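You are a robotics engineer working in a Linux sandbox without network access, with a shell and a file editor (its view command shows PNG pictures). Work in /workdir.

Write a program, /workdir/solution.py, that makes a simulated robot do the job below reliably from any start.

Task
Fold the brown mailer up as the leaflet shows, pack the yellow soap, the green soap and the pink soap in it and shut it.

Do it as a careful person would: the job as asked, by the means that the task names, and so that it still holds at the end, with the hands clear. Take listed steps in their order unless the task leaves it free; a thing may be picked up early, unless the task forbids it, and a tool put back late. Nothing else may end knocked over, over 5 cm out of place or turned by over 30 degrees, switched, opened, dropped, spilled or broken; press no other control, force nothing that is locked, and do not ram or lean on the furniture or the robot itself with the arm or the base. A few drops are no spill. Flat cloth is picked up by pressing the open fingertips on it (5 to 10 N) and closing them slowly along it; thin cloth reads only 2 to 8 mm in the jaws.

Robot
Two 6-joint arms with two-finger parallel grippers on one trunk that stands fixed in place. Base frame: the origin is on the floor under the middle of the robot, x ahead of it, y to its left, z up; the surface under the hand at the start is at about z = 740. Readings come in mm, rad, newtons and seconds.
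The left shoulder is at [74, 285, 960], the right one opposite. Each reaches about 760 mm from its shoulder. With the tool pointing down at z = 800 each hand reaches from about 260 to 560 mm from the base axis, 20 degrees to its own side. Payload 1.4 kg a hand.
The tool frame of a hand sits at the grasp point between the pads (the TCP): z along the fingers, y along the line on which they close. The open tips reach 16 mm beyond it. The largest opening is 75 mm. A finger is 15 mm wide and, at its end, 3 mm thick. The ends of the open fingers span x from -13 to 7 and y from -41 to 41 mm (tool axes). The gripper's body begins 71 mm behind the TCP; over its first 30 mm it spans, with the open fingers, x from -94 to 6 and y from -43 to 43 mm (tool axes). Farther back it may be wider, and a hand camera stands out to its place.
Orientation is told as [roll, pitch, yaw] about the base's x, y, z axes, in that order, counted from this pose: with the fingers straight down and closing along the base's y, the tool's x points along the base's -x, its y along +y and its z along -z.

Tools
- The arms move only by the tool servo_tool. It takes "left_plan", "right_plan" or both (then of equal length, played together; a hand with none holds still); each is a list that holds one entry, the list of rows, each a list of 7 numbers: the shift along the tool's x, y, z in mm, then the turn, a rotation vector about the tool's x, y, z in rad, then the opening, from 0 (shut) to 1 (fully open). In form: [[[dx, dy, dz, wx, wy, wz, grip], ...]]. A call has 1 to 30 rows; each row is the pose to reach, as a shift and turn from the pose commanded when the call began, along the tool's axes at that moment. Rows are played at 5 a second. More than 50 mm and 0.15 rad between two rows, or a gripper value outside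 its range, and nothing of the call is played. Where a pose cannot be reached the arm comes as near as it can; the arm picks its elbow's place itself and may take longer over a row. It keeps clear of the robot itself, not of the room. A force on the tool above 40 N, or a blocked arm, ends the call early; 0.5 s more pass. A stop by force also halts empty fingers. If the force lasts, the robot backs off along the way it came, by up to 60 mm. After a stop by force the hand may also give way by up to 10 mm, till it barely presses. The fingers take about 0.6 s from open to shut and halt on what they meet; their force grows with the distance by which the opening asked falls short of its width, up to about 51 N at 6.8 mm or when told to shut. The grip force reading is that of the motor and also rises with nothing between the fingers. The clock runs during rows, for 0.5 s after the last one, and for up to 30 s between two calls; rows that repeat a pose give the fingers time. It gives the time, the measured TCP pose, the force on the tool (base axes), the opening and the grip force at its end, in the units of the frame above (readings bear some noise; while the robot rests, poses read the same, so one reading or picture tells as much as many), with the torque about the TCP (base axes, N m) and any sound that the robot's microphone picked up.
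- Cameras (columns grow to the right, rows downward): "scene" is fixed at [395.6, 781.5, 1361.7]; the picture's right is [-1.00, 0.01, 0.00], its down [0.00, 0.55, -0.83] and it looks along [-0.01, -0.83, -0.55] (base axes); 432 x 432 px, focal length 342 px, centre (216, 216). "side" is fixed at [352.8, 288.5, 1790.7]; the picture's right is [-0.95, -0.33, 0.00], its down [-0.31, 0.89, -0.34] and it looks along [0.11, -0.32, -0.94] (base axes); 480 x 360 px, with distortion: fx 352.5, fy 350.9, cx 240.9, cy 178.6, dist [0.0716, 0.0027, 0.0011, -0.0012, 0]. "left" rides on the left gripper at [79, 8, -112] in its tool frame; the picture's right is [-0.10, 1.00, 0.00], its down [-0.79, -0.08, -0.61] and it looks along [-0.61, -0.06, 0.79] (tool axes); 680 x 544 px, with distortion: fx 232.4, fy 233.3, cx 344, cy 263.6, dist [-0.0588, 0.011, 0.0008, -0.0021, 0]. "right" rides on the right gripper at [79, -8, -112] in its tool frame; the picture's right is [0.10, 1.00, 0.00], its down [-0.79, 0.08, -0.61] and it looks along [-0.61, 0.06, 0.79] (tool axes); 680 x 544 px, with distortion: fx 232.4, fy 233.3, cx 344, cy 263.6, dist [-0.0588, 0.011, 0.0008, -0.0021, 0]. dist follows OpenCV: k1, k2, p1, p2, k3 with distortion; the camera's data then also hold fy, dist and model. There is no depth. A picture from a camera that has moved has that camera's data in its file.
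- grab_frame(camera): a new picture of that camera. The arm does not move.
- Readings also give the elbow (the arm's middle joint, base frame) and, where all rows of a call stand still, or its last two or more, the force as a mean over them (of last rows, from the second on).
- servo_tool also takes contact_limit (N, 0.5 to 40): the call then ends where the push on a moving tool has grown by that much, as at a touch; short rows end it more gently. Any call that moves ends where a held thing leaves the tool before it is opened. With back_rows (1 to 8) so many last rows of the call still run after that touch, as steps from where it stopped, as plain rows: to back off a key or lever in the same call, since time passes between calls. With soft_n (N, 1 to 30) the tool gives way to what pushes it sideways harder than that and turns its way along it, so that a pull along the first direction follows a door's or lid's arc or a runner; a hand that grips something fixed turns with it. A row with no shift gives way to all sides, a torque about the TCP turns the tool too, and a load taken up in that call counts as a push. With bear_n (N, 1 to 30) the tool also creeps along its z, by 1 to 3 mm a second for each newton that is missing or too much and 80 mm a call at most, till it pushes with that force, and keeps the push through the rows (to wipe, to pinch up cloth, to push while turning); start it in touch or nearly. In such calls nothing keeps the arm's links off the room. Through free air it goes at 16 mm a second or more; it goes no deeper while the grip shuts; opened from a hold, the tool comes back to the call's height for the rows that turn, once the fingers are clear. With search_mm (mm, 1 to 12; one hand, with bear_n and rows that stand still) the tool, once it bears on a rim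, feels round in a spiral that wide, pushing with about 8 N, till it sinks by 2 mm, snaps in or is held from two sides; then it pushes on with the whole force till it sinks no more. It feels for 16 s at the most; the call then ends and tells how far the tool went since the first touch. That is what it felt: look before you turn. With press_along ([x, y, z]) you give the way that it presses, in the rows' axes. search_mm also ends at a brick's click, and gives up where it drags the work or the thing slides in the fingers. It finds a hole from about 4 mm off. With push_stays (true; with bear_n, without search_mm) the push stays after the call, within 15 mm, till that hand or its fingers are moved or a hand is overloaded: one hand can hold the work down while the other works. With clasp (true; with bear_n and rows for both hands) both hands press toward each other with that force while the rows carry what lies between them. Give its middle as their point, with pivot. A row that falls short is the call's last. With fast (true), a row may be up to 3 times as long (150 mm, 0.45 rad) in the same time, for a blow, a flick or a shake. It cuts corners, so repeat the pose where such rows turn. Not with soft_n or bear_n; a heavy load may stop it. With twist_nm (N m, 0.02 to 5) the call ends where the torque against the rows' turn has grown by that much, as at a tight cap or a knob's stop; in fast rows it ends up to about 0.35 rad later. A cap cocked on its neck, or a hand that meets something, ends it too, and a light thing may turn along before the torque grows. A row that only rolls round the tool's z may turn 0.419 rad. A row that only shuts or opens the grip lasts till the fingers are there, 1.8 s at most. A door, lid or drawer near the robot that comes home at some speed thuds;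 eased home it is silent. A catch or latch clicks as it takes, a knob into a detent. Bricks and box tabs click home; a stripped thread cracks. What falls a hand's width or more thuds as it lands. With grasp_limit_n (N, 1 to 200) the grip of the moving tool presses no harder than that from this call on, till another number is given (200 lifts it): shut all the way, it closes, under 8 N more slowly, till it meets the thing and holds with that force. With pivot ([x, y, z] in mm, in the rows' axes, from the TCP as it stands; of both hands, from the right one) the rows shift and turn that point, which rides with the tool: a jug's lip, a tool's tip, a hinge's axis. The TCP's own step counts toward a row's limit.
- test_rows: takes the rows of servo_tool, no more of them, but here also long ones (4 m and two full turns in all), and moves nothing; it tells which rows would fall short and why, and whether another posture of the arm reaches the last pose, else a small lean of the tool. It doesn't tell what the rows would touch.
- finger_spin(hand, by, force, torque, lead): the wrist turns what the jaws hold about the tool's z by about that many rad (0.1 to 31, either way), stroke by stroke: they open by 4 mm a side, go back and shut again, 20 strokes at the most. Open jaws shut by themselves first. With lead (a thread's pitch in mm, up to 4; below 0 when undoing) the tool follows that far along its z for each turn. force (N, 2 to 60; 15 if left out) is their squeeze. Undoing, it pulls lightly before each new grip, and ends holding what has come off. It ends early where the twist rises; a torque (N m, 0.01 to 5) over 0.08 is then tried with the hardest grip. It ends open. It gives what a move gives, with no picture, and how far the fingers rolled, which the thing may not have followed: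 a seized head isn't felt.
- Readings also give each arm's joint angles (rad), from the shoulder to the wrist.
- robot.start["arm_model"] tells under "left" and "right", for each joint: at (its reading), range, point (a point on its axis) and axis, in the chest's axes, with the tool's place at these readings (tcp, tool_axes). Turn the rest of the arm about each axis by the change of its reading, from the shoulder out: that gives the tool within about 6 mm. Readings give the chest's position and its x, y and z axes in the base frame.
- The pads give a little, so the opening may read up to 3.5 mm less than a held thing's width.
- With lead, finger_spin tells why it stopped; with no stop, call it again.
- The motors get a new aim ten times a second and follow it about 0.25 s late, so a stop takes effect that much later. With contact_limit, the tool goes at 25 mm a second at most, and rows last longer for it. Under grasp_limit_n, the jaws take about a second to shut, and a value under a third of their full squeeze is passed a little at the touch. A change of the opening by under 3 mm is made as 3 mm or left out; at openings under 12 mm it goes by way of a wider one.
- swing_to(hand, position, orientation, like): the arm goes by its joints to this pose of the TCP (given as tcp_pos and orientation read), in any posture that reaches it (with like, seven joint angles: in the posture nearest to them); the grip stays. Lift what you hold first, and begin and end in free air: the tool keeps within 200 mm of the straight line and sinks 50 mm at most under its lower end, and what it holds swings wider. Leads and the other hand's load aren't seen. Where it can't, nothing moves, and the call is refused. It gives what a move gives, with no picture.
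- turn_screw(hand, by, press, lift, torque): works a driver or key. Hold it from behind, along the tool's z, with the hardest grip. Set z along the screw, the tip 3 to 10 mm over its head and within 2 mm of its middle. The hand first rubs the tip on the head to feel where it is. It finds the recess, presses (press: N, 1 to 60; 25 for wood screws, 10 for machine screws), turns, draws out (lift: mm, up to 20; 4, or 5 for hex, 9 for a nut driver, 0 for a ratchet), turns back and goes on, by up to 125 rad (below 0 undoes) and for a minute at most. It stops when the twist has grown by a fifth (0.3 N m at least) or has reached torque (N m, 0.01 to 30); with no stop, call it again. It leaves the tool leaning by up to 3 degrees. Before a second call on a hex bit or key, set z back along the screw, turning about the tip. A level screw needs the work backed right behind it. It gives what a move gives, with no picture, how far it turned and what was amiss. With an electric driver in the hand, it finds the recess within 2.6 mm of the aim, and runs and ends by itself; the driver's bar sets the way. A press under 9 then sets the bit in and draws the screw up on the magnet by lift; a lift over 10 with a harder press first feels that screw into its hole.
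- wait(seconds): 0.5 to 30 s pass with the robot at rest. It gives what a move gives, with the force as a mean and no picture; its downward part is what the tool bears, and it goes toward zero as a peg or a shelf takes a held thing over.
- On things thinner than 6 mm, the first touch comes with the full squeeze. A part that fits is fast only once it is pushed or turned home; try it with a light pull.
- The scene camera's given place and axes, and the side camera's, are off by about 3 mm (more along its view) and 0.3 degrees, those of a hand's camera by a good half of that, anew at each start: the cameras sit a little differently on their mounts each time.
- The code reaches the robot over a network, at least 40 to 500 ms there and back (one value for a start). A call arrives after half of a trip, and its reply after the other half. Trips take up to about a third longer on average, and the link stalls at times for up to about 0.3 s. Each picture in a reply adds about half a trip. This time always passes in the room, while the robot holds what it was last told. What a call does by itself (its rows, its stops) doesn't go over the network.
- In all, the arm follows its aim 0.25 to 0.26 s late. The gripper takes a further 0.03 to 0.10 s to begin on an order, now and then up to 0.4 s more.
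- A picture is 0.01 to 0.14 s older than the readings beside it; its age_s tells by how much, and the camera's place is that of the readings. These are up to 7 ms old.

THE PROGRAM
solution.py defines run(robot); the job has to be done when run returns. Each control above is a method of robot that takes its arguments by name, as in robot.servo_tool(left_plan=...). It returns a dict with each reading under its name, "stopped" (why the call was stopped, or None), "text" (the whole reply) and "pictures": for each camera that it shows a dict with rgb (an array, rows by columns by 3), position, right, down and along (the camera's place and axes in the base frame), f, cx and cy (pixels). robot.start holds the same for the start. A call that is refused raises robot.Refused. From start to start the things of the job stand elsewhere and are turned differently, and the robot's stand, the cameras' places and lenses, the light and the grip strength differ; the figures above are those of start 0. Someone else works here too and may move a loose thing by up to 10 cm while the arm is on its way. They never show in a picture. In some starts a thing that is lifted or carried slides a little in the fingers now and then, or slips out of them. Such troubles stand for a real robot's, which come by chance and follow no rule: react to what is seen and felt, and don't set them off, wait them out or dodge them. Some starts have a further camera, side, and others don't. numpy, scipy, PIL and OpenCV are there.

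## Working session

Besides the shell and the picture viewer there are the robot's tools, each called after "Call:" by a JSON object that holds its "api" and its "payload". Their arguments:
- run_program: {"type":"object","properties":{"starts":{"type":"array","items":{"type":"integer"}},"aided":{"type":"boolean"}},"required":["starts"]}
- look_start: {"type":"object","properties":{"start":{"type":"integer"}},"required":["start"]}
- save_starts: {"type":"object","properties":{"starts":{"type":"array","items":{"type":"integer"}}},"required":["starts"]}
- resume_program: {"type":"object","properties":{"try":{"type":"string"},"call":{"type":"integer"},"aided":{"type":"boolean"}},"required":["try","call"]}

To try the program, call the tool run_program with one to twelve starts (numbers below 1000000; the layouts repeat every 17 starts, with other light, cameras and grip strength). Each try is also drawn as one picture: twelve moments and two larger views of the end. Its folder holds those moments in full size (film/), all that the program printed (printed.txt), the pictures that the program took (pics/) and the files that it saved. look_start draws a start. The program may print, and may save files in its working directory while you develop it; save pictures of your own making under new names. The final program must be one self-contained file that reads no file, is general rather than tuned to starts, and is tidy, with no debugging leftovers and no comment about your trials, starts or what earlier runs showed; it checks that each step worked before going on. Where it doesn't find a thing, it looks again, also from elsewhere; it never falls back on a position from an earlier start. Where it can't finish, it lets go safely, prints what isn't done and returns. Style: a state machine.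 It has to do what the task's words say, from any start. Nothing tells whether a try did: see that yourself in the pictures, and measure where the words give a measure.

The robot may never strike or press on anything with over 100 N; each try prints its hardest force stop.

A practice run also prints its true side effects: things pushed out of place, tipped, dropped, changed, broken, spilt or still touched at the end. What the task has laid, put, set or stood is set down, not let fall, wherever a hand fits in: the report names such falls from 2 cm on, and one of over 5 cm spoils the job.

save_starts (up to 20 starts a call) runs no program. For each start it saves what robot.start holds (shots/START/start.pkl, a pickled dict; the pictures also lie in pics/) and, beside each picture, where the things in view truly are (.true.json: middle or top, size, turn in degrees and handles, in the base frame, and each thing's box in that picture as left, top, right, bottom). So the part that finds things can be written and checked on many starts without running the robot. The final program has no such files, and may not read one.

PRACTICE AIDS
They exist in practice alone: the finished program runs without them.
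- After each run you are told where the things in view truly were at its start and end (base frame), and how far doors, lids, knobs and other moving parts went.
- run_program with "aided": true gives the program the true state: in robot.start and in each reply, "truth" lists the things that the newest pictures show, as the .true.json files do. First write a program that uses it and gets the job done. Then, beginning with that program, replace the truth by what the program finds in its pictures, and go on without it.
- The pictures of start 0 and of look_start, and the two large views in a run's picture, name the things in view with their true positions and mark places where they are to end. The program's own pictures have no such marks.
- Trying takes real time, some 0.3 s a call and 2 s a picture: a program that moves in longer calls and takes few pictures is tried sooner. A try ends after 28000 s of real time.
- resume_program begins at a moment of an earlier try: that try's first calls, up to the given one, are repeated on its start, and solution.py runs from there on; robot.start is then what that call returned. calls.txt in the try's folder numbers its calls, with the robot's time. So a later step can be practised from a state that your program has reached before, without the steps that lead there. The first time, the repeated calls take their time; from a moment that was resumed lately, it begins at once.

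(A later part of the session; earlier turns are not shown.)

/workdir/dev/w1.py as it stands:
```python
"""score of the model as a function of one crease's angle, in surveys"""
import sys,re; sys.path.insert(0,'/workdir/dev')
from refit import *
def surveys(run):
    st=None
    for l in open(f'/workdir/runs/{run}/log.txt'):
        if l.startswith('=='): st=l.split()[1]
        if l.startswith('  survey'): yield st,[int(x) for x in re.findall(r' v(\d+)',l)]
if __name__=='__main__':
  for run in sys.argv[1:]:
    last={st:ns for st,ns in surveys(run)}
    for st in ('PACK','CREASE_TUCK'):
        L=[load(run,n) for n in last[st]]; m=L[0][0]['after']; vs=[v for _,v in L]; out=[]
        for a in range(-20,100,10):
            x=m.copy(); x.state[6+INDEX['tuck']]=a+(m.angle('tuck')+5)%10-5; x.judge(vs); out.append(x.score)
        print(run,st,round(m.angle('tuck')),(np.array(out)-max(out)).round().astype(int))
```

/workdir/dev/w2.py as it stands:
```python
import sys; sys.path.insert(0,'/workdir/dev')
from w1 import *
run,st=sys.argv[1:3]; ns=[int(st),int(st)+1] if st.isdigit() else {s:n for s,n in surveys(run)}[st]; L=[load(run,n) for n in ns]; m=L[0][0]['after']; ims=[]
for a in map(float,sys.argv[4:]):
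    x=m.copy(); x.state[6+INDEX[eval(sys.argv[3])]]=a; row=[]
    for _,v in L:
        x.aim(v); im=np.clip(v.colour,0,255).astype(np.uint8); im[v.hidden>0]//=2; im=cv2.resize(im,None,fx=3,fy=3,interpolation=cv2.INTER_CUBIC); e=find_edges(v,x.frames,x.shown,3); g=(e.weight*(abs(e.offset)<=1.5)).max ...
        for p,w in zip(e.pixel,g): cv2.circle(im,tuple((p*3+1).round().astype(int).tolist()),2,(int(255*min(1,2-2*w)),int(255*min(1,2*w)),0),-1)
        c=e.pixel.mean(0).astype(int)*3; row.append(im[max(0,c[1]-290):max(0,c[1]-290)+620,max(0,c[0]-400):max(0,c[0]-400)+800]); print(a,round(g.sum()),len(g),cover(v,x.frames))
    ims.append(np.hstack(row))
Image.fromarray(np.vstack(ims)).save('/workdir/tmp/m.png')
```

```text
truly, at the end (base frame, mm): brown mailer middle [381.0, -22.0, 741.0], turned -89.0 degrees; green soap middle [399.0, -78.0, 751.0], turned -89.0 degrees; pink soap middle [399.0, -24.0, 751.0], turned -89.0 degrees; brown mailer left wall top middle [380.0, 73.0, 805.0], turned to 79.5 degrees (shut 90.0, open 0.0); brown mailer right wall top middle [382.0, -117.0, 805.0], turned to 79.9 degrees (shut 90.0, open 0.0); brown mailer left lid wing middle [382.0, 65.0, 779.0], turned to 89.1 degrees (shut 90.0, open 0.0); brown mailer left outer wall middle [380.0, 76.0, 773.0], turned to 89.7 degrees (shut 90.0, open 0.0); brown mailer left inner wall middle [380.0, 69.0, 775.0], turned to 99.7 degrees (shut 90.0, open 0.0); brown mailer right lid wing middle [384.0, -110.0, 779.0], turned to 89.1 degrees (shut 90.0, open 0.0); brown mailer right outer wall middle [382.0, -121.0, 773.0], turned to 89.6 degrees (shut 90.0, open 0.0); brown mailer right inner wall middle [382.0, -114.0, 775.0], turned to 99.4 degrees (shut 90.0, open 0.0); brown mailer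 lid middle [382.0, -22.0, 802.0], turned to 91.5 degrees (shut 90.0, open 0.0); brown mailer front wall middle [329.0, -23.0, 773.0], turned to 89.2 degrees (shut 90.0, open 0.0); brown mailer tuck flap middle [332.0, -23.0, 772.0], turned to 88.1 degrees (shut 90.0, open 0.0); brown mailer back wall middle [432.0, -22.0, 773.0], turned to 91.2 degrees (shut 90.0, open 0.0)
truly, parts that move: brown mailer front wall turns from 90 (shut) to 0 (open) degrees: 0 at the start, 0 to 147.9 on the way, 89.2 at the end; brown mailer left front ear turns from 90 (shut) to 0 (open) degrees: -0 at the start, -31.5 to 156.6 on the way, 89.5 at the end; brown mailer right front ear turns from 90 (shut) to 0 (open) degrees: -0 at the start, -31.5 to 159 on the way, 89.5 at the end; brown mailer left outer wall turns from 90 (shut) to 0 (open) degrees: -0 at the start, -0 to 90.5 on the way, 89.7 at the end; brown mailer back wall turns from 90 (shut) to 0 (open) degrees: -0 at the start, -0 to 92.7 on the way, 91.2 at the end; brown mailer right outer wall turns from 90 (shut) to 0 (open) degrees: -0 at the start, -0 to 90.4 on the way, 89.6 at the end; brown mailer left wall top turns from 90 (shut) to 0 (open) degrees: -0 at the start, -0 to 81 on the way, 79.5 at the end; brown mailer left back ear turns from 90 (shut) to 0 (open) degrees: 0 at the start, 0 to 158.9 on the way, 89.5 at the end
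The mailer is folded, packed and shut.

start 1012: the program ran to its end; ended at 819 s after 431 calls; force stops 0; side effects: none; picture: runs/119_start1012/film.png
truly, at the start (base frame, mm): brown mailer middle [350.0, 106.0, 741.0], turned -87.0 degrees; yellow soap middle [371.0, 388.0, 748.0], turned -77.0 degrees; brown mailer inside top [354.0, 106.0, 743.0], turned -87.0 degrees; green soap middle [365.0, -268.0, 748.0], turned -56.0 degrees; pink soap middle [486.0, -237.0, 748.0], turned -101.0 degrees; brown mailer left front ear middle [262.0, 219.0, 741.0], turned to -0.0 degrees (shut 90.0, open 0.0); brown mailer left outer wall middle [343.0, 236.0, 741.0], turned to -0.0 degrees (shut 90.0, open 0.0); brown mailer front wall middle [268.0, 101.0, 741.0], turned to 0.0 degrees (shut 90.0, open 0.0); brown mailer left wall top middle [341.0, 271.0, 741.0], turned to -0.0 degrees (shut 90.0, open 0.0); brown mailer left inner wall middle [339.0, 305.0, 741.0], turned to -0.0 degrees (shut 90.0, open 0.0); brown mailer left back ear middle [425.0, 228.0, 741.0], turned to 0.0 degrees (shut 90.0, open 0.0); brown mailer back wall middle [433.0, 111.0, 741.0], turned to -0.0 degrees (shut 90.0, open 0.0); brown mailer right front ear middle [275.0, -16.0, 741.0], turned to -0.0 degrees (shut 90.0, open 0.0); brown mailer right outer wall middle [357.0, -24.0, 741.0], turned to -0.0 degrees (shut 90.0, open 0.0); brown mailer left lid wing middle [508.0, 225.0, 741.0], turned to 0.0 degrees (shut 90.0, open 0.0); brown mailer lid middle [514.0, 115.0, 741.0], turned to -0.0 degrees (shut 90.0, open 0.0)
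truly, at the end (base frame, mm): brown mailer middle [377.0, 10.0, 741.0], turned -86.0 degrees; yellow soap middle [391.0, 65.0, 751.0], turned -86.0 degrees; brown mailer inside top [381.0, 11.0, 743.0], turned -86.0 degrees; green soap middle [397.0, -45.0, 751.0], turned -86.0 degrees; pink soap middle [394.0, 10.0, 751.0], turned -86.0 degrees; brown mailer left wall top middle [370.0, 105.0, 805.0], turned to 82.2 degrees (shut 90.0, open 0.0); brown mailer right wall top middle [383.0, -85.0, 805.0], turned to 81.0 degrees (shut 90.0, open 0.0); brown mailer left lid wing middle [372.0, 98.0, 779.0], turned to 89.1 degrees (shut 90.0, open 0.0); brown mailer left outer wall middle [370.0, 109.0, 773.0], turned to 89.6 degrees (shut 90.0, open 0.0); brown mailer left inner wall middle [371.0, 101.0, 775.0], turned to 97.1 degrees (shut 90.0, open 0.0); brown mailer right front ear middle [354.0, -87.0, 772.0], turned to 89.5 degrees (shut 90.0, open 0.0); brown mailer left front ear middle [341.0, 103.0, 772.0], turned to 89.5 degrees (shut 90.0, open 0.0); brown mailer right lid wing middle [384.0, -77.0, 779.0], turned to 89.1 degrees (shut 90.0, open 0.0); brown mailer right outer wall middle [383.0, -88.0, 773.0], turned to 89.6 degrees (shut 90.0, open 0.0); brown mailer right inner wall middle [383.0, -81.0, 775.0], turned to 98.2 degrees (shut 90.0, open 0.0); brown mailer left back ear middle [399.0, 107.0, 771.0], turned to 89.5 degrees (shut 90.0, open 0.0)
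truly, parts that move: brown mailer left front ear turns from 90 (shut) to 0 (open) degrees: -0 at the start, -29.1 to 154.4 on the way, 89.5 at the end; brown mailer left outer wall turns from 90 (shut) to 0 (open) degrees: -0 at the start, -0 to 90.4 on the way, 89.6 at the end; brown mailer front wall turns from 90 (shut) to 0 (open) degrees: 0 at the start, 0 to 147.4 on the way, 89.2 at the end; brown mailer left wall top turns from 90 (shut) to 0 (open) degrees: -0 at the start, -0 to 92.5 on the way, 82.2 at the end; brown mailer left inner wall turns from 90 (shut) to 0 (open) degrees: -0 at the start, -0 to 110.4 on the way, 97.1 at the end; brown mailer left back ear turns from 90 (shut) to 0 (open) degrees: 0 at the start, 0 to 157.6 on the way, 89.5 at the end; brown mailer back wall turns from 90 (shut) to 0 (open) degrees: -0 at the start, -0 to 91.5 on the way, 91.2 at the end; brown mailer right front ear turns from 90 (shut) to 0 (open) degrees: -0 at the start, -29.1 to 157.8 on the way, 89.5 at the end
The mailer is folded, packed and shut.

start 1013: the program ran to its end; ended at 696 s after 394 calls; force stops 0; side effects: none; picture: runs/119_start1013/film.png
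truly, at the start (base frame, mm): brown mailer middle [354.0, 64.0, 741.0], turned -87.0 degrees; yellow soap middle [370.0, 354.0, 748.0], turned -60.0 degrees; brown mailer inside top [358.0, 64.0, 743.0], turned -87.0 degrees; green soap middle [343.0, -305.0, 748.0], turned -105.0 degrees; pink soap middle [484.0, -317.0, 748.0], turned -124.0 degrees; brown mailer front wall middle [271.0, 59.0, 741.0], turned to 0.0 degrees (shut 90.0, open 0.0); brown mailer left front ear middle [266.0, 177.0, 741.0], turned to -0.0 degrees (shut 90.0, open 0.0); brown mailer left outer wall middle [347.0, 193.0, 741.0], turned to -0.0 degrees (shut 90.0, open 0.0); brown mailer back wall middle [437.0, 68.0, 741.0], turned to -0.0 degrees (shut 90.0, open 0.0); brown mailer left wall top middle [345.0, 228.0, 741.0], turned to -0.0 degrees (shut 90.0, open 0.0); brown mailer left back ear middle [429.0, 185.0, 741.0], turned to 0.0 degrees (shut 90.0, open 0.0); brown mailer right front ear middle [279.0, -58.0, 741.0], turned to -0.0 degrees (shut 90.0, open 0.0); brown mailer right outer wall middle [361.0, -66.0, 741.0], turned to -0.0 degrees (shut 90.0, open 0.0); brown mailer left inner wall middle [343.0, 262.0, 741.0], turned to -0.0 degrees (shut 90.0, open 0.0); brown mailer right back ear middle [442.0, -49.0, 741.0], turned to 0.0 degrees (shut 90.0, open 0.0); brown mailer right wall top middle [363.0, -101.0, 741.0], turned to -0.0 degrees (shut 90.0, open 0.0)
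truly, at the end (base frame, mm): brown mailer middle [379.0, 10.0, 741.0], turned -87.0 degrees; yellow soap middle [395.0, 66.0, 751.0], turned -87.0 degrees; brown mailer inside top [383.0, 10.0, 743.0], turned -87.0 degrees; green soap middle [399.0, -45.0, 751.0], turned -87.0 degrees; pink soap middle [397.0, 10.0, 751.0], turned -87.0 degrees; brown mailer left wall top middle [375.0, 105.0, 805.0], turned to 82.3 degrees (shut 90.0, open 0.0); brown mailer right wall top middle [384.0, -85.0, 805.0], turned to 81.1 degrees (shut 90.0, open 0.0); brown mailer left lid wing middle [377.0, 97.0, 779.0], turned to 89.1 degrees (shut 90.0, open 0.0); brown mailer left outer wall middle [375.0, 108.0, 773.0], turned to 89.6 degrees (shut 90.0, open 0.0); brown mailer left inner wall middle [375.0, 101.0, 775.0], turned to 97.0 degrees (shut 90.0, open 0.0); brown mailer left front ear middle [346.0, 104.0, 772.0], turned to 89.5 degrees (shut 90.0, open 0.0); brown mailer right front ear middle [354.0, -86.0, 772.0], turned to 89.5 degrees (shut 90.0, open 0.0); brown mailer right lid wing middle [385.0, -77.0, 779.0], turned to 89.1 degrees (shut 90.0, open 0.0); brown mailer right outer wall middle [384.0, -89.0, 773.0], turned to 89.6 degrees (shut 90.0, open 0.0); brown mailer right inner wall middle [383.0, -81.0, 775.0], turned to 98.2 degrees (shut 90.0, open 0.0); brown mailer left back ear middle [403.0, 106.0, 771.0], turned to 89.5 degrees (shut 90.0, open 0.0)
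truly, parts that move: brown mailer front wall turns from 90 (shut) to 0 (open) degrees: 0 at the start, 0 to 147.6 on the way, 89.2 at the end; brown mailer left front ear turns from 90 (shut) to 0 (open) degrees: -0 at the start, -30 to 157.9 on the way, 89.5 at the end; brown mailer left outer wall turns from 90 (shut) to 0 (open) degrees: -0 at the start, -0 to 90.4 on the way, 89.6 at the end; brown mailer back wall turns from 90 (shut) to 0 (open) degrees: -0 at the start, -0 to 92.7 on the way, 91.2 at the end; brown mailer left wall top turns from 90 (shut) to 0 (open) degrees: -0 at the start, -0 to 87.4 on the way, 82.3 at the end; brown mailer left back ear turns from 90 (shut) to 0 (open) degrees: 0 at the start, 0 to 158.2 on the way, 89.5 at the end; brown mailer right front ear turns from 90 (shut) to 0 (open) degrees: -0 at the start, -30 to 153.3 on the way, 89.5 at the end; brown mailer right outer wall turns from 90 (shut) to 0 (open) degrees: -0 at the start, -0 to 90.4 on the way, 89.6 at the end
The mailer is folded, packed and shut.

start 1014: the program ran to its end; ended at 663 s after 420 calls; force stops 0; side effects: none; picture: runs/119_start1014/film.png
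truly, at the start (base frame, mm): brown mailer middle [416.0, 53.0, 741.0], turned -83.0 degrees; yellow soap middle [408.0, 406.0, 748.0], turned -82.0 degrees; brown mailer inside top [420.0, 53.0, 743.0], turned -83.0 degrees; green soap middle [389.0, -246.0, 748.0], turned -68.0 degrees; pink soap middle [575.0, -272.0, 748.0], turned -53.0 degrees; brown mailer right front ear middle [348.0, -73.0, 741.0], turned to -0.0 degrees (shut 90.0, open 0.0); brown mailer right wall top middle [435.0, -111.0, 741.0], turned to -0.0 degrees (shut 90.0, open 0.0); brown mailer right outer wall middle [431.0, -76.0, 741.0], turned to -0.0 degrees (shut 90.0, open 0.0); brown mailer right inner wall middle [439.0, -145.0, 741.0], turned to -0.0 degrees (shut 90.0, open 0.0); brown mailer front wall middle [334.0, 43.0, 741.0], turned to 0.0 degrees (shut 90.0, open 0.0); brown mailer left front ear middle [321.0, 160.0, 741.0], turned to -0.0 degrees (shut 90.0, open 0.0); brown mailer right back ear middle [510.0, -55.0, 741.0], turned to 0.0 degrees (shut 90.0, open 0.0); brown mailer left outer wall middle [401.0, 182.0, 741.0], turned to -0.0 degrees (shut 90.0, open 0.0); brown mailer back wall middle [498.0, 62.0, 741.0], turned to -0.0 degrees (shut 90.0, open 0.0); brown mailer left wall top middle [397.0, 217.0, 741.0], turned to -0.0 degrees (shut 90.0, open 0.0); brown mailer left inner wall middle [393.0, 250.0, 741.0], turned to -0.0 degrees (shut 90.0, open 0.0)
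truly, at the end (base frame, mm): brown mailer middle [380.0, 13.0, 741.0], turned -89.0 degrees; yellow soap middle [397.0, 68.0, 751.0], turned -89.0 degrees; brown mailer inside top [384.0, 13.0, 743.0], turned -89.0 degrees; green soap middle [398.0, -41.0, 751.0], turned -89.0 degrees; pink soap middle [398.0, 13.0, 751.0], turned -89.0 degrees; brown mailer left wall top middle [379.0, 108.0, 805.0], turned to 82.4 degrees (shut 90.0, open 0.0); brown mailer right wall top middle [381.0, -82.0, 805.0], turned to 80.8 degrees (shut 90.0, open 0.0); brown mailer left lid wing middle [381.0, 100.0, 779.0], turned to 89.1 degrees (shut 90.0, open 0.0); brown mailer left outer wall middle [379.0, 111.0, 773.0], turned to 89.6 degrees (shut 90.0, open 0.0); brown mailer left front ear middle [350.0, 108.0, 772.0], turned to 89.5 degrees (shut 90.0, open 0.0); brown mailer left inner wall middle [379.0, 104.0, 775.0], turned to 96.9 degrees (shut 90.0, open 0.0); brown mailer right front ear middle [352.0, -83.0, 772.0], turned to 89.5 degrees (shut 90.0, open 0.0); brown mailer right outer wall middle [381.0, -86.0, 773.0], turned to 89.6 degrees (shut 90.0, open 0.0); brown mailer right lid wing middle [383.0, -75.0, 779.0], turned to 89.1 degrees (shut 90.0, open 0.0); brown mailer right inner wall middle [381.0, -79.0, 775.0], turned to 98.5 degrees (shut 90.0, open 0.0); brown mailer left back ear middle [408.0, 108.0, 771.0], turned to 89.5 degrees (shut 90.0, open 0.0)
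truly, parts that move: brown mailer right front ear turns from 90 (shut) to 0 (open) degrees: -0 at the start, -41.1 to 158 on the way, 89.5 at the end; brown mailer right wall top turns from 90 (shut) to 0 (open) degrees: -0 at the start, -0.1 to 81.6 on the way, 80.8 at the end; brown mailer right outer wall turns from 90 (shut) to 0 (open) degrees: -0 at the start, -0 to 90.5 on the way, 89.6 at the end; brown mailer right inner wall turns from 90 (shut) to 0 (open) degrees: -0 at the start, -0 to 109 on the way, 98.5 at the end; brown mailer front wall turns from 90 (shut) to 0 (open) degrees: 0 at the start, 0 to 150.2 on the way, 89.2 at the end; brown mailer left front ear turns from 90 (shut) to 0 (open) degrees: -0 at the start, -41.1 to 160.7 on the way, 89.5 at the end; brown mailer right back ear turns from 90 (shut) to 0 (open) degrees: 0 at the start, 0 to 159.1 on the way, 89.5 at the end; brown mailer left outer wall turns from 90 (shut) to 0 (open) degrees: -0 at the start, -0 to 90.4 on the way, 89.6 at the end
The mailer is folded, packed and shut.

start 1015: the program ran to its end; ended at 813 s after 457 calls; force stops 0; side effects: none; picture: runs/119_start1015/film.png
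truly, at the start (base frame, mm): brown mailer middle [425.0, 59.0, 741.0], turned -103.0 degrees; yellow soap middle [376.0, 366.0, 748.0], turned -65.0 degrees; brown mailer inside top [429.0, 58.0, 743.0], turned -103.0 degrees; green soap middle [355.0, -225.0, 748.0], turned -97.0 degrees; pink soap middle [457.0, -294.0, 748.0], turned -70.0 degrees; brown mailer right inner wall middle [382.0, -135.0, 741.0], turned to -0.0 degrees (shut 90.0, open 0.0); brown mailer right wall top middle [389.0, -102.0, 741.0], turned to -0.0 degrees (shut 90.0, open 0.0); brown mailer right front ear middle [320.0, -38.0, 741.0], turned to -0.0 degrees (shut 90.0, open 0.0); brown mailer right outer wall middle [397.0, -68.0, 741.0], turned to -0.0 degrees (shut 90.0, open 0.0); brown mailer front wall middle [345.0, 77.0, 741.0], turned to 0.0 degrees (shut 90.0, open 0.0); brown mailer right back ear middle [479.0, -74.0, 741.0], turned to 0.0 degrees (shut 90.0, open 0.0); brown mailer left front ear middle [372.0, 191.0, 741.0], turned to -0.0 degrees (shut 90.0, open 0.0); brown mailer right lid wing middle [561.0, -85.0, 741.0], turned to 0.0 degrees (shut 90.0, open 0.0); brown mailer back wall middle [507.0, 40.0, 741.0], turned to -0.0 degrees (shut 90.0, open 0.0); brown mailer left outer wall middle [454.0, 186.0, 741.0], turned to -0.0 degrees (shut 90.0, open 0.0); brown mailer left wall top middle [462.0, 220.0, 741.0], turned to -0.0 degrees (shut 90.0, open 0.0)
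truly, at the end (base frame, mm): brown mailer middle [379.0, 9.0, 741.0], turned -89.0 degrees; brown mailer inside top [383.0, 9.0, 743.0], turned -89.0 degrees; green soap middle [397.0, -47.0, 751.0], turned -89.0 degrees; pink soap middle [397.0, 8.0, 751.0], turned -89.0 degrees; brown mailer left wall top middle [377.0, 104.0, 805.0], turned to 80.0 degrees (shut 90.0, open 0.0); brown mailer right wall top middle [381.0, -87.0, 805.0], turned to 79.9 degrees (shut 90.0, open 0.0); brown mailer left lid wing middle [379.0, 96.0, 779.0], turned to 89.1 degrees (shut 90.0, open 0.0); brown mailer left outer wall middle [377.0, 107.0, 773.0], turned to 89.6 degrees (shut 90.0, open 0.0); brown mailer left inner wall middle [377.0, 100.0, 775.0], turned to 99.2 degrees (shut 90.0, open 0.0); brown mailer left front ear middle [348.0, 103.0, 772.0], turned to 89.5 degrees (shut 90.0, open 0.0); brown mailer right front ear middle [352.0, -87.0, 772.0], turned to 89.5 degrees (shut 90.0, open 0.0); brown mailer right lid wing middle [382.0, -79.0, 779.0], turned to 89.1 degrees (shut 90.0, open 0.0); brown mailer right outer wall middle [381.0, -90.0, 773.0], turned to 89.6 degrees (shut 90.0, open 0.0); brown mailer right inner wall middle [381.0, -83.0, 775.0], turned to 99.4 degrees (shut 90.0, open 0.0); brown mailer left back ear middle [406.0, 104.0, 771.0], turned to 89.5 degrees (shut 90.0, open 0.0); brown mailer right back ear middle [409.0, -86.0, 771.0], turned to 89.5 degrees (shut 90.0, open 0.0)
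truly, parts that move: brown mailer right inner wall turns from 90 (shut) to 0 (open) degrees: -0 at the start, -0 to 110.2 on the way, 99.4 at the end; brown mailer right wall top turns from 90 (shut) to 0 (open) degrees: -0 at the start, -0.2 to 81 on the way, 79.9 at the end; brown mailer right front ear turns from 90 (shut) to 0 (open) degrees: -0 at the start, -27.5 to 158.1 on the way, 89.5 at the end; brown mailer right outer wall turns from 90 (shut) to 0 (open) degrees: -0 at the start, -0 to 90.5 on the way, 89.6 at the end; brown mailer front wall turns from 90 (shut) to 0 (open) degrees: 0 at the start, 0 to 146.3 on the way, 89.2 at the end; brown mailer right back ear turns from 90 (shut) to 0 (open) degrees: 0 at the start, 0 to 158.4 on the way, 89.5 at the end; brown mailer left front ear turns from 90 (shut) to 0 (open) degrees: -0 at the start, -27.5 to 158.7 on the way, 89.5 at the end; brown mailer right lid wing turns from 90 (shut) to 0 (open) degrees: 0 at the start, 0 to 120.4 on the way, 89.1 at the end
Trouble in PACK: stopped in row 9 (left hand): the held thing left the tool; the commanded pose is now the measured one
The mailer is folded, packed and shut.

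start 1016: the program ran to its end; ended at 759 s after 436 calls; force stops 0; side effects: none; picture: runs/119_start1016/film.png
truly, at the start (base frame, mm): brown mailer middle [349.0, -48.0, 741.0], turned -104.0 degrees; yellow soap middle [343.0, 339.0, 748.0], turned -55.0 degrees; brown mailer inside top [353.0, -49.0, 743.0], turned -104.0 degrees; green soap middle [291.0, -331.0, 748.0], turned -73.0 degrees; pink soap middle [447.0, -318.0, 748.0], turned -84.0 degrees; brown mailer right outer wall middle [318.0, -174.0, 741.0], turned to -0.0 degrees (shut 90.0, open 0.0); brown mailer right wall top middle [310.0, -208.0, 741.0], turned to -0.0 degrees (shut 90.0, open 0.0); brown mailer front wall middle [269.0, -28.0, 741.0], turned to 0.0 degrees (shut 90.0, open 0.0); brown mailer left front ear middle [298.0, 86.0, 741.0], turned to -0.0 degrees (shut 90.0, open 0.0); brown mailer right back ear middle [400.0, -181.0, 741.0], turned to 0.0 degrees (shut 90.0, open 0.0); brown mailer right inner wall middle [302.0, -241.0, 741.0], turned to -0.0 degrees (shut 90.0, open 0.0); brown mailer right front ear middle [242.0, -142.0, 741.0], turned to -0.0 degrees (shut 90.0, open 0.0); brown mailer left outer wall middle [381.0, 79.0, 741.0], turned to -0.0 degrees (shut 90.0, open 0.0); brown mailer right lid wing middle [482.0, -194.0, 741.0], turned to 0.0 degrees (shut 90.0, open 0.0); brown mailer left wall top middle [389.0, 112.0, 741.0], turned to -0.0 degrees (shut 90.0, open 0.0); brown mailer back wall middle [430.0, -68.0, 741.0], turned to -0.0 degrees (shut 90.0, open 0.0)
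truly, at the end (base frame, mm): brown mailer middle [382.0, 6.0, 741.0], turned -91.0 degrees; yellow soap middle [401.0, 60.0, 751.0], turned -91.0 degrees; brown mailer inside top [386.0, 6.0, 743.0], turned -91.0 degrees; green soap middle [398.0, -52.0, 751.0], turned -88.0 degrees; pink soap middle [400.0, 2.0, 751.0], turned -91.0 degrees; brown mailer left wall top middle [384.0, 101.0, 805.0], turned to 80.7 degrees (shut 90.0, open 0.0); brown mailer right wall top middle [381.0, -89.0, 805.0], turned to 79.8 degrees (shut 90.0, open 0.0); brown mailer left outer wall middle [384.0, 105.0, 773.0], turned to 89.6 degrees (shut 90.0, open 0.0); brown mailer left lid wing middle [385.0, 94.0, 779.0], turned to 89.1 degrees (shut 90.0, open 0.0); brown mailer left inner wall middle [384.0, 98.0, 775.0], turned to 98.5 degrees (shut 90.0, open 0.0); brown mailer right outer wall middle [380.0, -92.0, 773.0], turned to 89.6 degrees (shut 90.0, open 0.0); brown mailer right lid wing middle [382.0, -81.0, 779.0], turned to 89.1 degrees (shut 90.0, open 0.0); brown mailer right inner wall middle [381.0, -85.0, 775.0], turned to 99.4 degrees (shut 90.0, open 0.0); brown mailer lid middle [382.0, 6.0, 802.0], turned to 91.5 degrees (shut 90.0, open 0.0); brown mailer front wall middle [330.0, 7.0, 773.0], turned to 89.2 degrees (shut 90.0, open 0.0); brown mailer tuck flap middle [333.0, 7.0, 772.0], turned to 88.1 degrees (shut 90.0, open 0.0)
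truly, parts that move: brown mailer right outer wall turns from 90 (shut) to 0 (open) degrees: -0 at the start, -0 to 90.4 on the way, 89.6 at the end; brown mailer right wall top turns from 90 (shut) to 0 (open) degrees: -0 at the start, -0 to 81 on the way, 79.8 at the end; brown mailer front wall turns from 90 (shut) to 0 (open) degrees: 0 at the start, 0 to 151.8 on the way, 89.2 at the end; brown mailer left front ear turns from 90 (shut) to 0 (open) degrees: -0 at the start, -47 to 161.5 on the way, 89.7 at the end; brown mailer right back ear turns from 90 (shut) to 0 (open) degrees: 0 at the start, 0 to 159.1 on the way, 89.5 at the end; brown mailer right inner wall turns from 90 (shut) to 0 (open) degrees: -0 at the start, -0 to 110.6 on the way, 99.4 at the end; brown mailer right front ear turns from 90 (shut) to 0 (open) degrees: -0 at the start, -47 to 157.4 on the way, 89.5 at the end; brown mailer left outer wall turns from 90 (shut) to 0 (open) degrees: -0 at the start, -0 to 90.4 on the way, 89.6 at the end
The mailer is folded, packed and shut.

start 1017: the program ran to its end; ended at 780 s after 496 calls; force stops 0; side effects: none; picture: runs/119_start1017/film.png
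truly, at the start (base frame, mm): brown mailer middle [309.0, 85.0, 741.0], turned -119.0 degrees; yellow soap middle [285.0, 348.0, 748.0], turned -89.0 degrees; brown mailer inside top [313.0, 83.0, 743.0], turned -119.0 degrees; green soap middle [315.0, -334.0, 748.0], turned -58.0 degrees; pink soap middle [459.0, -285.0, 748.0], turned -89.0 degrees; brown mailer front wall middle [236.0, 125.0, 741.0], turned to 0.0 degrees (shut 90.0, open 0.0); brown mailer back wall middle [382.0, 45.0, 741.0], turned to -0.0 degrees (shut 90.0, open 0.0); brown mailer right lid wing middle [401.0, -90.0, 741.0], turned to 0.0 degrees (shut 90.0, open 0.0); brown mailer left outer wall middle [371.0, 199.0, 741.0], turned to -0.0 degrees (shut 90.0, open 0.0); brown mailer left front ear middle [294.0, 227.0, 741.0], turned to -0.0 degrees (shut 90.0, open 0.0); brown mailer right back ear middle [324.0, -57.0, 741.0], turned to 0.0 degrees (shut 90.0, open 0.0); brown mailer left back ear middle [437.0, 150.0, 741.0], turned to 0.0 degrees (shut 90.0, open 0.0); brown mailer left wall top middle [388.0, 230.0, 741.0], turned to -0.0 degrees (shut 90.0, open 0.0); brown mailer right outer wall middle [247.0, -29.0, 741.0], turned to -0.0 degrees (shut 90.0, open 0.0); brown mailer right front ear middle [181.0, 21.0, 741.0], turned to -0.0 degrees (shut 90.0, open 0.0); brown mailer right inner wall middle [214.0, -89.0, 741.0], turned to -0.0 degrees (shut 90.0, open 0.0)
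truly, at the end (base frame, mm): brown mailer middle [377.0, 15.0, 741.0], turned -89.0 degrees; yellow soap middle [393.0, 71.0, 751.0], turned -89.0 degrees; brown mailer inside top [381.0, 15.0, 743.0], turned -89.0 degrees; green soap middle [394.0, -45.0, 751.0], turned -89.0 degrees; pink soap middle [394.0, 12.0, 751.0], turned -89.0 degrees; brown mailer left wall top middle [375.0, 110.0, 805.0], turned to 81.8 degrees (shut 90.0, open 0.0); brown mailer right wall top middle [378.0, -80.0, 805.0], turned to 80.4 degrees (shut 90.0, open 0.0); brown mailer left outer wall middle [375.0, 113.0, 773.0], turned to 89.6 degrees (shut 90.0, open 0.0); brown mailer left lid wing middle [377.0, 102.0, 779.0], turned to 89.1 degrees (shut 90.0, open 0.0); brown mailer right lid wing middle [380.0, -72.0, 779.0], turned to 89.1 degrees (shut 90.0, open 0.0); brown mailer right outer wall middle [378.0, -84.0, 773.0], turned to 89.6 degrees (shut 90.0, open 0.0); brown mailer left inner wall middle [375.0, 106.0, 775.0], turned to 97.5 degrees (shut 90.0, open 0.0); brown mailer right inner wall middle [378.0, -77.0, 775.0], turned to 98.9 degrees (shut 90.0, open 0.0); brown mailer lid middle [377.0, 15.0, 802.0], turned to 91.5 degrees (shut 90.0, open 0.0); brown mailer front wall middle [325.0, 14.0, 773.0], turned to 89.2 degrees (shut 90.0, open 0.0); brown mailer tuck flap middle [328.0, 14.0, 772.0], turned to 88.1 degrees (shut 90.0, open 0.0)
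truly, parts that move: brown mailer front wall turns from 90 (shut) to 0 (open) degrees: 0 at the start, 0 to 150.8 on the way, 89.2 at the end; brown mailer back wall turns from 90 (shut) to 0 (open) degrees: -0 at the start, -0 to 92.8 on the way, 91.2 at the end; brown mailer right lid wing turns from 90 (shut) to 0 (open) degrees: 0 at the start, -1.5 to 120.1 on the way, 89.1 at the end; brown mailer left outer wall turns from 90 (shut) to 0 (open) degrees: -0 at the start, -0 to 90.4 on the way, 89.6 at the end; brown mailer left front ear turns from 90 (shut) to 0 (open) degrees: -0 at the start, -43.4 to 159.4 on the way, 89.5 at the end; brown mailer right back ear turns from 90 (shut) to 0 (open) degrees: 0 at the start, 0 to 158.7 on the way, 89.5 at the end; brown mailer left back ear turns from 90 (shut) to 0 (open) degrees: 0 at the start, 0 to 157 on the way, 89.5 at the end; brown mailer left wall top turns from 90 (shut) to 0 (open) degrees: -0 at the start, -0 to 90.3 on the way, 81.8 at the end
Trouble in PACK: the yellow soap lies elsewhere now
Trouble in MOVE_SOAP: stopped in row 1 (left hand): the held thing left the tool; the commanded pose is now the measured one
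The mailer is folded, packed and shut.

start 1018: the program ran to its end; ended at 668 s after 421 calls; force stops 0; side effects: none; picture: runs/119_start1018/film.png
truly, at the start (base frame, mm): brown mailer middle [445.0, 104.0, 741.0], turned -92.0 degrees; yellow soap middle [416.0, 378.0, 748.0], turned -80.0 degrees; brown mailer inside top [449.0, 104.0, 743.0], turned -92.0 degrees; green soap middle [445.0, -236.0, 748.0], turned -109.0 degrees; pink soap middle [555.0, -274.0, 748.0], turned -88.0 degrees; brown mailer front wall middle [362.0, 107.0, 741.0], turned to 0.0 degrees (shut 90.0, open 0.0); brown mailer left front ear middle [367.0, 224.0, 741.0], turned to -0.0 degrees (shut 90.0, open 0.0); brown mailer right front ear middle [359.0, -11.0, 741.0], turned to -0.0 degrees (shut 90.0, open 0.0); brown mailer left outer wall middle [449.0, 234.0, 741.0], turned to -0.0 degrees (shut 90.0, open 0.0); brown mailer right outer wall middle [440.0, -26.0, 741.0], turned to -0.0 degrees (shut 90.0, open 0.0); brown mailer left wall top middle [450.0, 269.0, 741.0], turned to -0.0 degrees (shut 90.0, open 0.0); brown mailer right inner wall middle [438.0, -94.0, 741.0], turned to -0.0 degrees (shut 90.0, open 0.0); brown mailer right wall top middle [439.0, -61.0, 741.0], turned to -0.0 degrees (shut 90.0, open 0.0); brown mailer back wall middle [528.0, 102.0, 741.0], turned to -0.0 degrees (shut 90.0, open 0.0); brown mailer left inner wall middle [451.0, 303.0, 741.0], turned to -0.0 degrees (shut 90.0, open 0.0); brown mailer left back ear middle [530.0, 219.0, 741.0], turned to 0.0 degrees (shut 90.0, open 0.0)
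truly, at the end (base frame, mm): brown mailer middle [395.0, 15.0, 741.0], turned -90.0 degrees; yellow soap middle [412.0, 64.0, 751.0], turned -88.0 degrees; brown mailer inside top [399.0, 15.0, 743.0], turned -90.0 degrees; green soap middle [412.0, -39.0, 751.0], turned -90.0 degrees; pink soap middle [412.0, 67.0, 768.0], turned -90.0 degrees; brown mailer left wall top middle [395.0, 110.0, 805.0], turned to 81.0 degrees (shut 90.0, open 0.0); brown mailer right wall top middle [395.0, -80.0, 805.0], turned to 80.3 degrees (shut 90.0, open 0.0); brown mailer left lid wing middle [397.0, 102.0, 779.0], turned to 89.1 degrees (shut 90.0, open 0.0); brown mailer left outer wall middle [395.0, 113.0, 773.0], turned to 89.6 degrees (shut 90.0, open 0.0); brown mailer left front ear middle [366.0, 110.0, 772.0], turned to 89.5 degrees (shut 90.0, open 0.0); brown mailer left inner wall middle [395.0, 106.0, 775.0], turned to 98.3 degrees (shut 90.0, open 0.0); brown mailer right outer wall middle [395.0, -84.0, 773.0], turned to 89.6 degrees (shut 90.0, open 0.0); brown mailer right lid wing middle [396.0, -73.0, 779.0], turned to 89.1 degrees (shut 90.0, open 0.0); brown mailer right front ear middle [365.0, -80.0, 772.0], turned to 89.5 degrees (shut 90.0, open 0.0); brown mailer right inner wall middle [395.0, -77.0, 775.0], turned to 99.0 degrees (shut 90.0, open 0.0); brown mailer right back ear middle [423.0, -80.0, 771.0], turned to 89.5 degrees (shut 90.0, open 0.0)
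truly, parts that move: brown mailer front wall turns from 90 (shut) to 0 (open) degrees: 0 at the start, 0 to 148.6 on the way, 89.2 at the end; brown mailer left front ear turns from 90 (shut) to 0 (open) degrees: -0 at the start, -34.8 to 159 on the way, 89.5 at the end; brown mailer right front ear turns from 90 (shut) to 0 (open) degrees: -0 at the start, -34.8 to 159.1 on the way, 89.5 at the end; brown mailer left outer wall turns from 90 (shut) to 0 (open) degrees: -0 at the start, -0 to 90.4 on the way, 89.6 at the end; brown mailer right outer wall turns from 90 (shut) to 0 (open) degrees: -0 at the start, -0 to 90.5 on the way, 89.6 at the end; brown mailer left wall top turns from 90 (shut) to 0 (open) degrees: -0 at the start, -0 to 90.6 on the way, 81 at the end; brown mailer right inner wall turns from 90 (shut) to 0 (open) degrees: -0 at the start, -0 to 110.3 on the way, 99 at the end; brown mailer right wall top turns from 90 (shut) to 0 (open) degrees: -0 at the start, -0.1 to 81.9 on the way, 80.3 at the end
The mailer is folded, packed and shut.

start 1019: the program ran to its end; ended at 718 s after 437 calls; force stops 0; side effects: none; picture: runs/119_start1019/film.png
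truly, at the start (base frame, mm): brown mailer middle [359.0, -43.0, 741.0], turned -123.0 degrees; yellow soap middle [337.0, 229.0, 748.0], turned -89.0 degrees; brown mailer inside top [362.0, -46.0, 743.0], turned -123.0 degrees; green soap middle [363.0, -437.0, 748.0], turned -65.0 degrees; pink soap middle [514.0, -383.0, 748.0], turned -60.0 degrees; brown mailer front wall middle [290.0, 2.0, 741.0], turned to 0.0 degrees (shut 90.0, open 0.0); brown mailer left front ear middle [355.0, 100.0, 741.0], turned to -0.0 degrees (shut 90.0, open 0.0); brown mailer right front ear middle [226.0, -97.0, 741.0], turned to -0.0 degrees (shut 90.0, open 0.0); brown mailer left outer wall middle [430.0, 65.0, 741.0], turned to -0.0 degrees (shut 90.0, open 0.0); brown mailer left wall top middle [449.0, 94.0, 741.0], turned to -0.0 degrees (shut 90.0, open 0.0); brown mailer right outer wall middle [288.0, -152.0, 741.0], turned to -0.0 degrees (shut 90.0, open 0.0); brown mailer back wall middle [428.0, -89.0, 741.0], turned to -0.0 degrees (shut 90.0, open 0.0); brown mailer left inner wall middle [468.0, 123.0, 741.0], turned to -0.0 degrees (shut 90.0, open 0.0); brown mailer right wall top middle [268.0, -181.0, 741.0], turned to -0.0 degrees (shut 90.0, open 0.0); brown mailer left back ear middle [491.0, 10.0, 741.0], turned to 0.0 degrees (shut 90.0, open 0.0); brown mailer right back ear middle [363.0, -186.0, 741.0], turned to 0.0 degrees (shut 90.0, open 0.0)
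truly, at the end (base frame, mm): brown mailer middle [376.0, -27.0, 741.0], turned -87.0 degrees; brown mailer inside top [380.0, -27.0, 743.0], turned -87.0 degrees; green soap middle [396.0, -82.0, 751.0], turned -86.0 degrees; pink soap middle [393.0, -29.0, 751.0], turned -87.0 degrees; brown mailer left wall top middle [371.0, 68.0, 805.0], turned to 81.3 degrees (shut 90.0, open 0.0); brown mailer right wall top middle [381.0, -123.0, 805.0], turned to 80.2 degrees (shut 90.0, open 0.0); brown mailer left outer wall middle [371.0, 71.0, 773.0], turned to 89.6 degrees (shut 90.0, open 0.0); brown mailer left lid wing middle [373.0, 60.0, 779.0], turned to 89.1 degrees (shut 90.0, open 0.0); brown mailer left inner wall middle [371.0, 64.0, 775.0], turned to 98.0 degrees (shut 90.0, open 0.0); brown mailer left front ear middle [342.0, 66.0, 772.0], turned to 89.5 degrees (shut 90.0, open 0.0); brown mailer right front ear middle [351.0, -124.0, 772.0], turned to 89.5 degrees (shut 90.0, open 0.0); brown mailer right lid wing middle [382.0, -115.0, 779.0], turned to 89.1 degrees (shut 90.0, open 0.0); brown mailer right outer wall middle [381.0, -126.0, 773.0], turned to 89.6 degrees (shut 90.0, open 0.0); brown mailer right inner wall middle [380.0, -119.0, 775.0], turned to 99.0 degrees (shut 90.0, open 0.0); brown mailer left back ear middle [399.0, 69.0, 771.0], turned to 89.5 degrees (shut 90.0, open 0.0); brown mailer right back ear middle [409.0, -121.0, 771.0], turned to 89.5 degrees (shut 90.0, open 0.0)
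truly, parts that move: brown mailer front wall turns from 90 (shut) to 0 (open) degrees: 0 at the start, 0 to 148.8 on the way, 89.2 at the end; brown mailer left front ear turns from 90 (shut) to 0 (open) degrees: -0 at the start, -35.5 to 153.7 on the way, 89.5 at the end; brown mailer right front ear turns from 90 (shut) to 0 (open) degrees: -0 at the start, -35.5 to 157.4 on the way, 89.5 at the end; brown mailer left outer wall turns from 90 (shut) to 0 (open) degrees: -0 at the start, -0 to 90.4 on the way, 89.6 at the end; brown mailer left wall top turns from 90 (shut) to 0 (open) degrees: -0 at the start, -0 to 81.3 on the way, 81.3 at the end; brown mailer right outer wall turns from 90 (shut) to 0 (open) degrees: -0 at the start, -0 to 90.4 on the way, 89.6 at the end; brown mailer back wall turns from 90 (shut) to 0 (open) degrees: -0 at the start, -0 to 92.7 on the way, 91.2 at the end; brown mailer left inner wall turns from 90 (shut) to 0 (open) degrees: -0 at the start, -0 to 110.3 on the way, 98 at the end
The mailer is folded, packed and shut.
```

```bash
cd /workdir; dev/sum.sh 119; cat runs/119_start*/widths.txt | grep EMPTY | sort | uniq -c | head
```

```text
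--- 119_start1009
Fi@0 CeTr@14 CeTr@28 BaEaR@50 BaEaL@73 [v30 ag85 beL=72~63 ] BaWa@93 FrWa@119 FrEaR@140 |154 left hand out of reach, approached as far as the arm can: row 1 (row 1: the arm can't take that pos| FrEaL@160 |175 right hand out of reach, approached as far as the arm can: row 1 (row 1: the arm can't take that po| SiWaR@181 [v57 ag51 oR=0~93 tR=0~61 ] !! ('the tabs did not click') [1699] Re@217 |222 left hand out of reach, approached as far as the arm can: row 1 (row 1: the arm would meet the robo| |223 left hand out of reach, approached as far as the arm can: row 1 (row 1: the arm would meet the robo| [v58 ag71 iR=0~16 ] SiWaR@228 [v62 ag67 iR=0~10 ] SiWaL@266 MoSogr@298 ~ g85 off1 Paye@324 !! ('the yellow soap lies elsewhere now') [1815, 1753] Re@327 MoSoye@337 Paye@363 Pagr@387 !! ('stopped in row 7 (right hand): the held thing left the tool') [1823, 57] Re@399 Pagr@411 ~ g61 off14 ~ g0 off42 !! ('the green soap is not where it was') [1815, 1757] Re@420 MoSogr@430 ~ g73 off8 Pagr@454 ~ g20 off13in ~ g80 off10in Papi@478 ~ p71 off22in CrWi@500 CrTu@517 WiIn@532 [v106 ag71 wL=102~93 ] TuIn@554 PrHo@583 END (<State.DONE: 'done'>,)
--- 119_start1010
Fi@0 MoSogr@14 CeTr@40 CeTr@54 BaEaR@72 BaEaL@92 [v29 ag76 beL=72~59 ] BaWa@112 FrWa@138 FrEaR@159 FrEaL@178 |192 right hand out of reach, approached as far as the arm can: row 1 (row 1: the arm can't take that po| SiWaR@198 SiWaL@233 Paye@271 Pagr@295 ~ g74 off8in ~ g79 off6in Papi@319 CrWi@343 CrTu@360 WiIn@375 [v82 ag64 tuck=60~43 ] [v84 ag56 tuck=60~44 ] [v86 ag45 tuck=84~55 wL=123~91 wR=84~93 ] [v87 ag32 lid=14~58 tuck=60~43 wL=70~91 wR=67~93 ] TuIn@397 [v89 ag32 lid=14~58 tuck=60~43 wR=67~93 ] !! ('the mailer is not as expected') [1915, 47] Re@401 [v90 ag32 lid=13~58 tuck=60~43 wL=69~91 wR=67~93 ] TuIn@411 [v92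 ag32 lid=13~58 tuck=60~43 wR=67~93 ] !! ('the mailer is not as expected') [1915, 47] Re@415 [v93 ag33 lid=13~59 tuck=60~43 wL=69~91 wR=67~93 ] TuIn@425 [v95 ag33 lid=13~59 tuck=60~43 wR=67~93 ] !! ('the mailer is not as expected') [1915, 47] Re@429 [v96 ag32 lid=13~57 tuck=60~43 wL=69~91 wR=67~93 ] TuIn@439 [v98 ag32 lid=13~57 tuck=60~43 wR=67~93 ] !! ('the mailer is not as expected') [1915, 47] Re@443 [v99 ag31 lid=13~56 tuck=60~43 wL=69~91 wR=67~93 ] END (<State.TUCK_IN: 'put_tuck_in'>,)
--- 119_start1011
Fi@0 CeTr@14 BaEaR@32 BaEaR@51 BaEaL@68 BaWa@88 FrWa@114 FrEaR@135 FrEaL@154 SiWaL@173 SiWaR@211 MoSoye@242 Paye@268 Pagr@292 ~ g0 off5in ~ g77 off1in Papi@316 CrWi@340 CrTu@358 WiIn@373 [v84 ag57 tuck=61~36 ] TuIn@395 [v94 ag64 tuck=119~108 ] PrHo@427 END (<State.DONE: 'done'>,)
--- 119_start1012
Fi@0 MoSopi@14 CeTr@40 BaEaR@58 BaEaL@81 BaWa@101 FrWa@127 FrEaR@148 FrEaL@167 SiWaR@187 SiWaL@225 Paye@264 Pagr@288 ~ g0 off12in ~ g80 off3in Papi@312 CrWi@336 CrTu@353 WiIn@368 TuIn@390 PrHo@422 END (<State.DONE: 'done'>,)
--- 119_start1013
Fi@0 CeTr@14 BaEaR@32 BaEaL@55 BaWa@78 FrWa@104 FrEaR@125 FrEaL@144 |158 right hand out of reach, approached as far as the arm can: row 1 (row 1: the arm can't take that po| SiWaR@164 SiWaL@196 Paye@229 Pagr@253 ~ g0 off14in ~ g79 off6in Papi@275 ~ p82 off17in CrWi@299 CrTu@316 WiIn@331 TuIn@353 [v89 ag69 tuck=129~108 ] PrHo@385 END (<State.DONE: 'done'>,)
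--- 119_start1014
Fi@0 MoSogr@14 CeTr@40 BaEaR@58 BaEaL@81 [v25 ag86 beL=72~62 ] BaWa@104 FrWa@130 FrEaR@151 FrEaL@170 SiWaR@189 SiWaL@225 Paye@253 Pagr@277 ~ g0 off4in ~ g81 off7in Papi@301 CrWi@325 CrTu@342 WiIn@357 TuIn@379 PrHo@411 END (<State.DONE: 'done'>,)
--- 119_start1015
Fi@0 MoSogr@14 ~ y83 off218 ~ g78 off4 CeTr@40 BaEaR@58 [v18 ag81 beR=72~58 ] BaEaL@81 BaWa@104 FrWa@130 FrEaR@151 FrEaL@170 SiWaR@189 SiWaL@230 Paye@266 !! ('stopped in row 9 (left hand): the held thing left the tool') [1823, 57] Re@278 Paye@290 Pagr@314 ~ g0 off21in ~ g77 off4in Papi@338 CrWi@362 CrTu@379 WiIn@394 [v82 ag63 tuck=61~44 ] TuIn@416 PrHo@448 END (<State.DONE: 'done'>,)
--- 119_start1016
Fi@0 CeTr@14 BaEaR@32 BaEaR@51 BaEaL@68 BaWa@91 FrWa@117 FrEaR@138 FrEaL@157 SiWaR@176 SiWaL@211 MoSogr@244 Paye@270 Pagr@294 ~ g14 off14in ~ g82 off6in Papi@318 CrWi@342 CrTu@359 WiIn@374 TuIn@396 PrHo@427 END (<State.DONE: 'done'>,)
--- 119_start1017
Fi@0 CeTr@14 CeTr@28 BaEaR@50 BaEaL@73 BaWa@96 FrWa@122 FrEaR@143 FrEaL@162 |176 right hand out of reach, approached as far as the arm can: row 1 (row 1: the arm can't take that po| SiWaR@182 SiWaL@220 MoSoye@259 Paye@285 !! ('the yellow soap lies elsewhere now') [1815, 1753] Re@291 MoSoye@301 !! ('stopped in row 1 (left hand): the held thing left the tool') [1802, 1808] Re@317 Paye@329 Pagr@353 ~ g73 off13in ~ g75 off13in Papi@377 CrWi@401 CrTu@418 WiIn@433 TuIn@455 [v104 ag75 tuck=102~93 ] PrHo@487 [v106 ag67 tuck=102~93 ] END (<State.DONE: 'done'>,)
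--- 119_start1018
Fi@0 MoSogr@14 CeTr@40 BaEaR@58 BaEaL@78 BaWa@98 FrWa@124 FrEaR@145 FrEaL@164 |179 right hand out of reach, approached as far as the arm can: row 1 (row 1: the arm can't take that po| SiWaR@185 SiWaL@220 Paye@256 Pagr@280 ~ g0 off9in ~ g79 off5in Papi@302 CrWi@326 CrTu@343 WiIn@358 [v78 ag62 tuck=61~43 ] TuIn@380 PrHo@412 [v92 ag77 tuck=102~93 ] END (<State.DONE: 'done'>,)
--- 119_start1019
Fi@0 MoSoye@14 CeTr@40 CeTr@54 BaEaR@72 BaEaL@95 [v31 ag85 beL=70~58 ] BaWa@118 FrWa@144 FrEaR@165 FrEaL@185 SiWaL@204 SiWaR@240 Paye@270 Pagr@294 ~ g0 off29in ~ g83 off8in Papi@318 CrWi@342 CrTu@359 WiIn@374 TuIn@396 [v97 ag68 tuck=130~108 ] PrHo@428 END (<State.DONE: 'done'>,)
     34 EMPTY 0.0
```

```bash
cd /workdir; grep -A9 "== CREASE_TUCK" runs/119_start1010/log.txt | cut -c1-190; python3 dev/w2.py 119_start1010 82 "'tuck'" 43 60
```

```text
== CREASE_TUCK [] call 360 t=572
  crease_tuck  v78 R[ 90  53 230] lag1 jump2 v79 L[123  -9 162] lag1 jump2 ag73/69 st5 box(391,16,-91)
  survey  v80 R[156 -17 171] lag0 jump7 v81 L[163 -22 172] lag1 jump8 ag80/68 st3 box(385,12,-91) tuck=60 wL=60 wR=62
== WINGS_IN [] call 375 t=599
  put_wings_in  v82 R[106  36 152] lag2 jump1 v83 L[105  37 151] lag1 jump2 ag69/64 st3 box(385,12,-91) tuck=60~43
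  put_wings_in  v84 R[ 72  35 152] lag2 jump1 v85 L[ 72  33 150] lag3 jump1 ag62/56 st2 box(385,12,-91) tuck=60~44 wL=92 wR=91
  put_wings_in  v86 R[-14 136 163] lag1 jump143 ag45 st18 box(407,59,-97) lid=24~19 tuck=84~55 wL=123~91 wR=84~93
  survey  v87 R[164 102 169] lag2 jump14 v88 L[155 104 171] lag0 jump19 ag32/32 st12 box(407,59,-97) lid=14~58 tuck=60~43 wL=70~91 wR=67~93
== TUCK_IN [] call 397 t=637
  put_tuck_in  v89 L[-2 75 78] lag1 jump0 ag32/32 st12 box(407,59,-97) lid=14~58 tuck=60~43 wR=67~93
43.0 277 371 (np.int64(2311), np.int64(43))
43.0 255 375 (np.int64(2209), np.int64(23))
60.0 261 326 (np.int64(2194), np.int64(3))
60.0 231 328 (np.int64(2054), np.int64(5))
```

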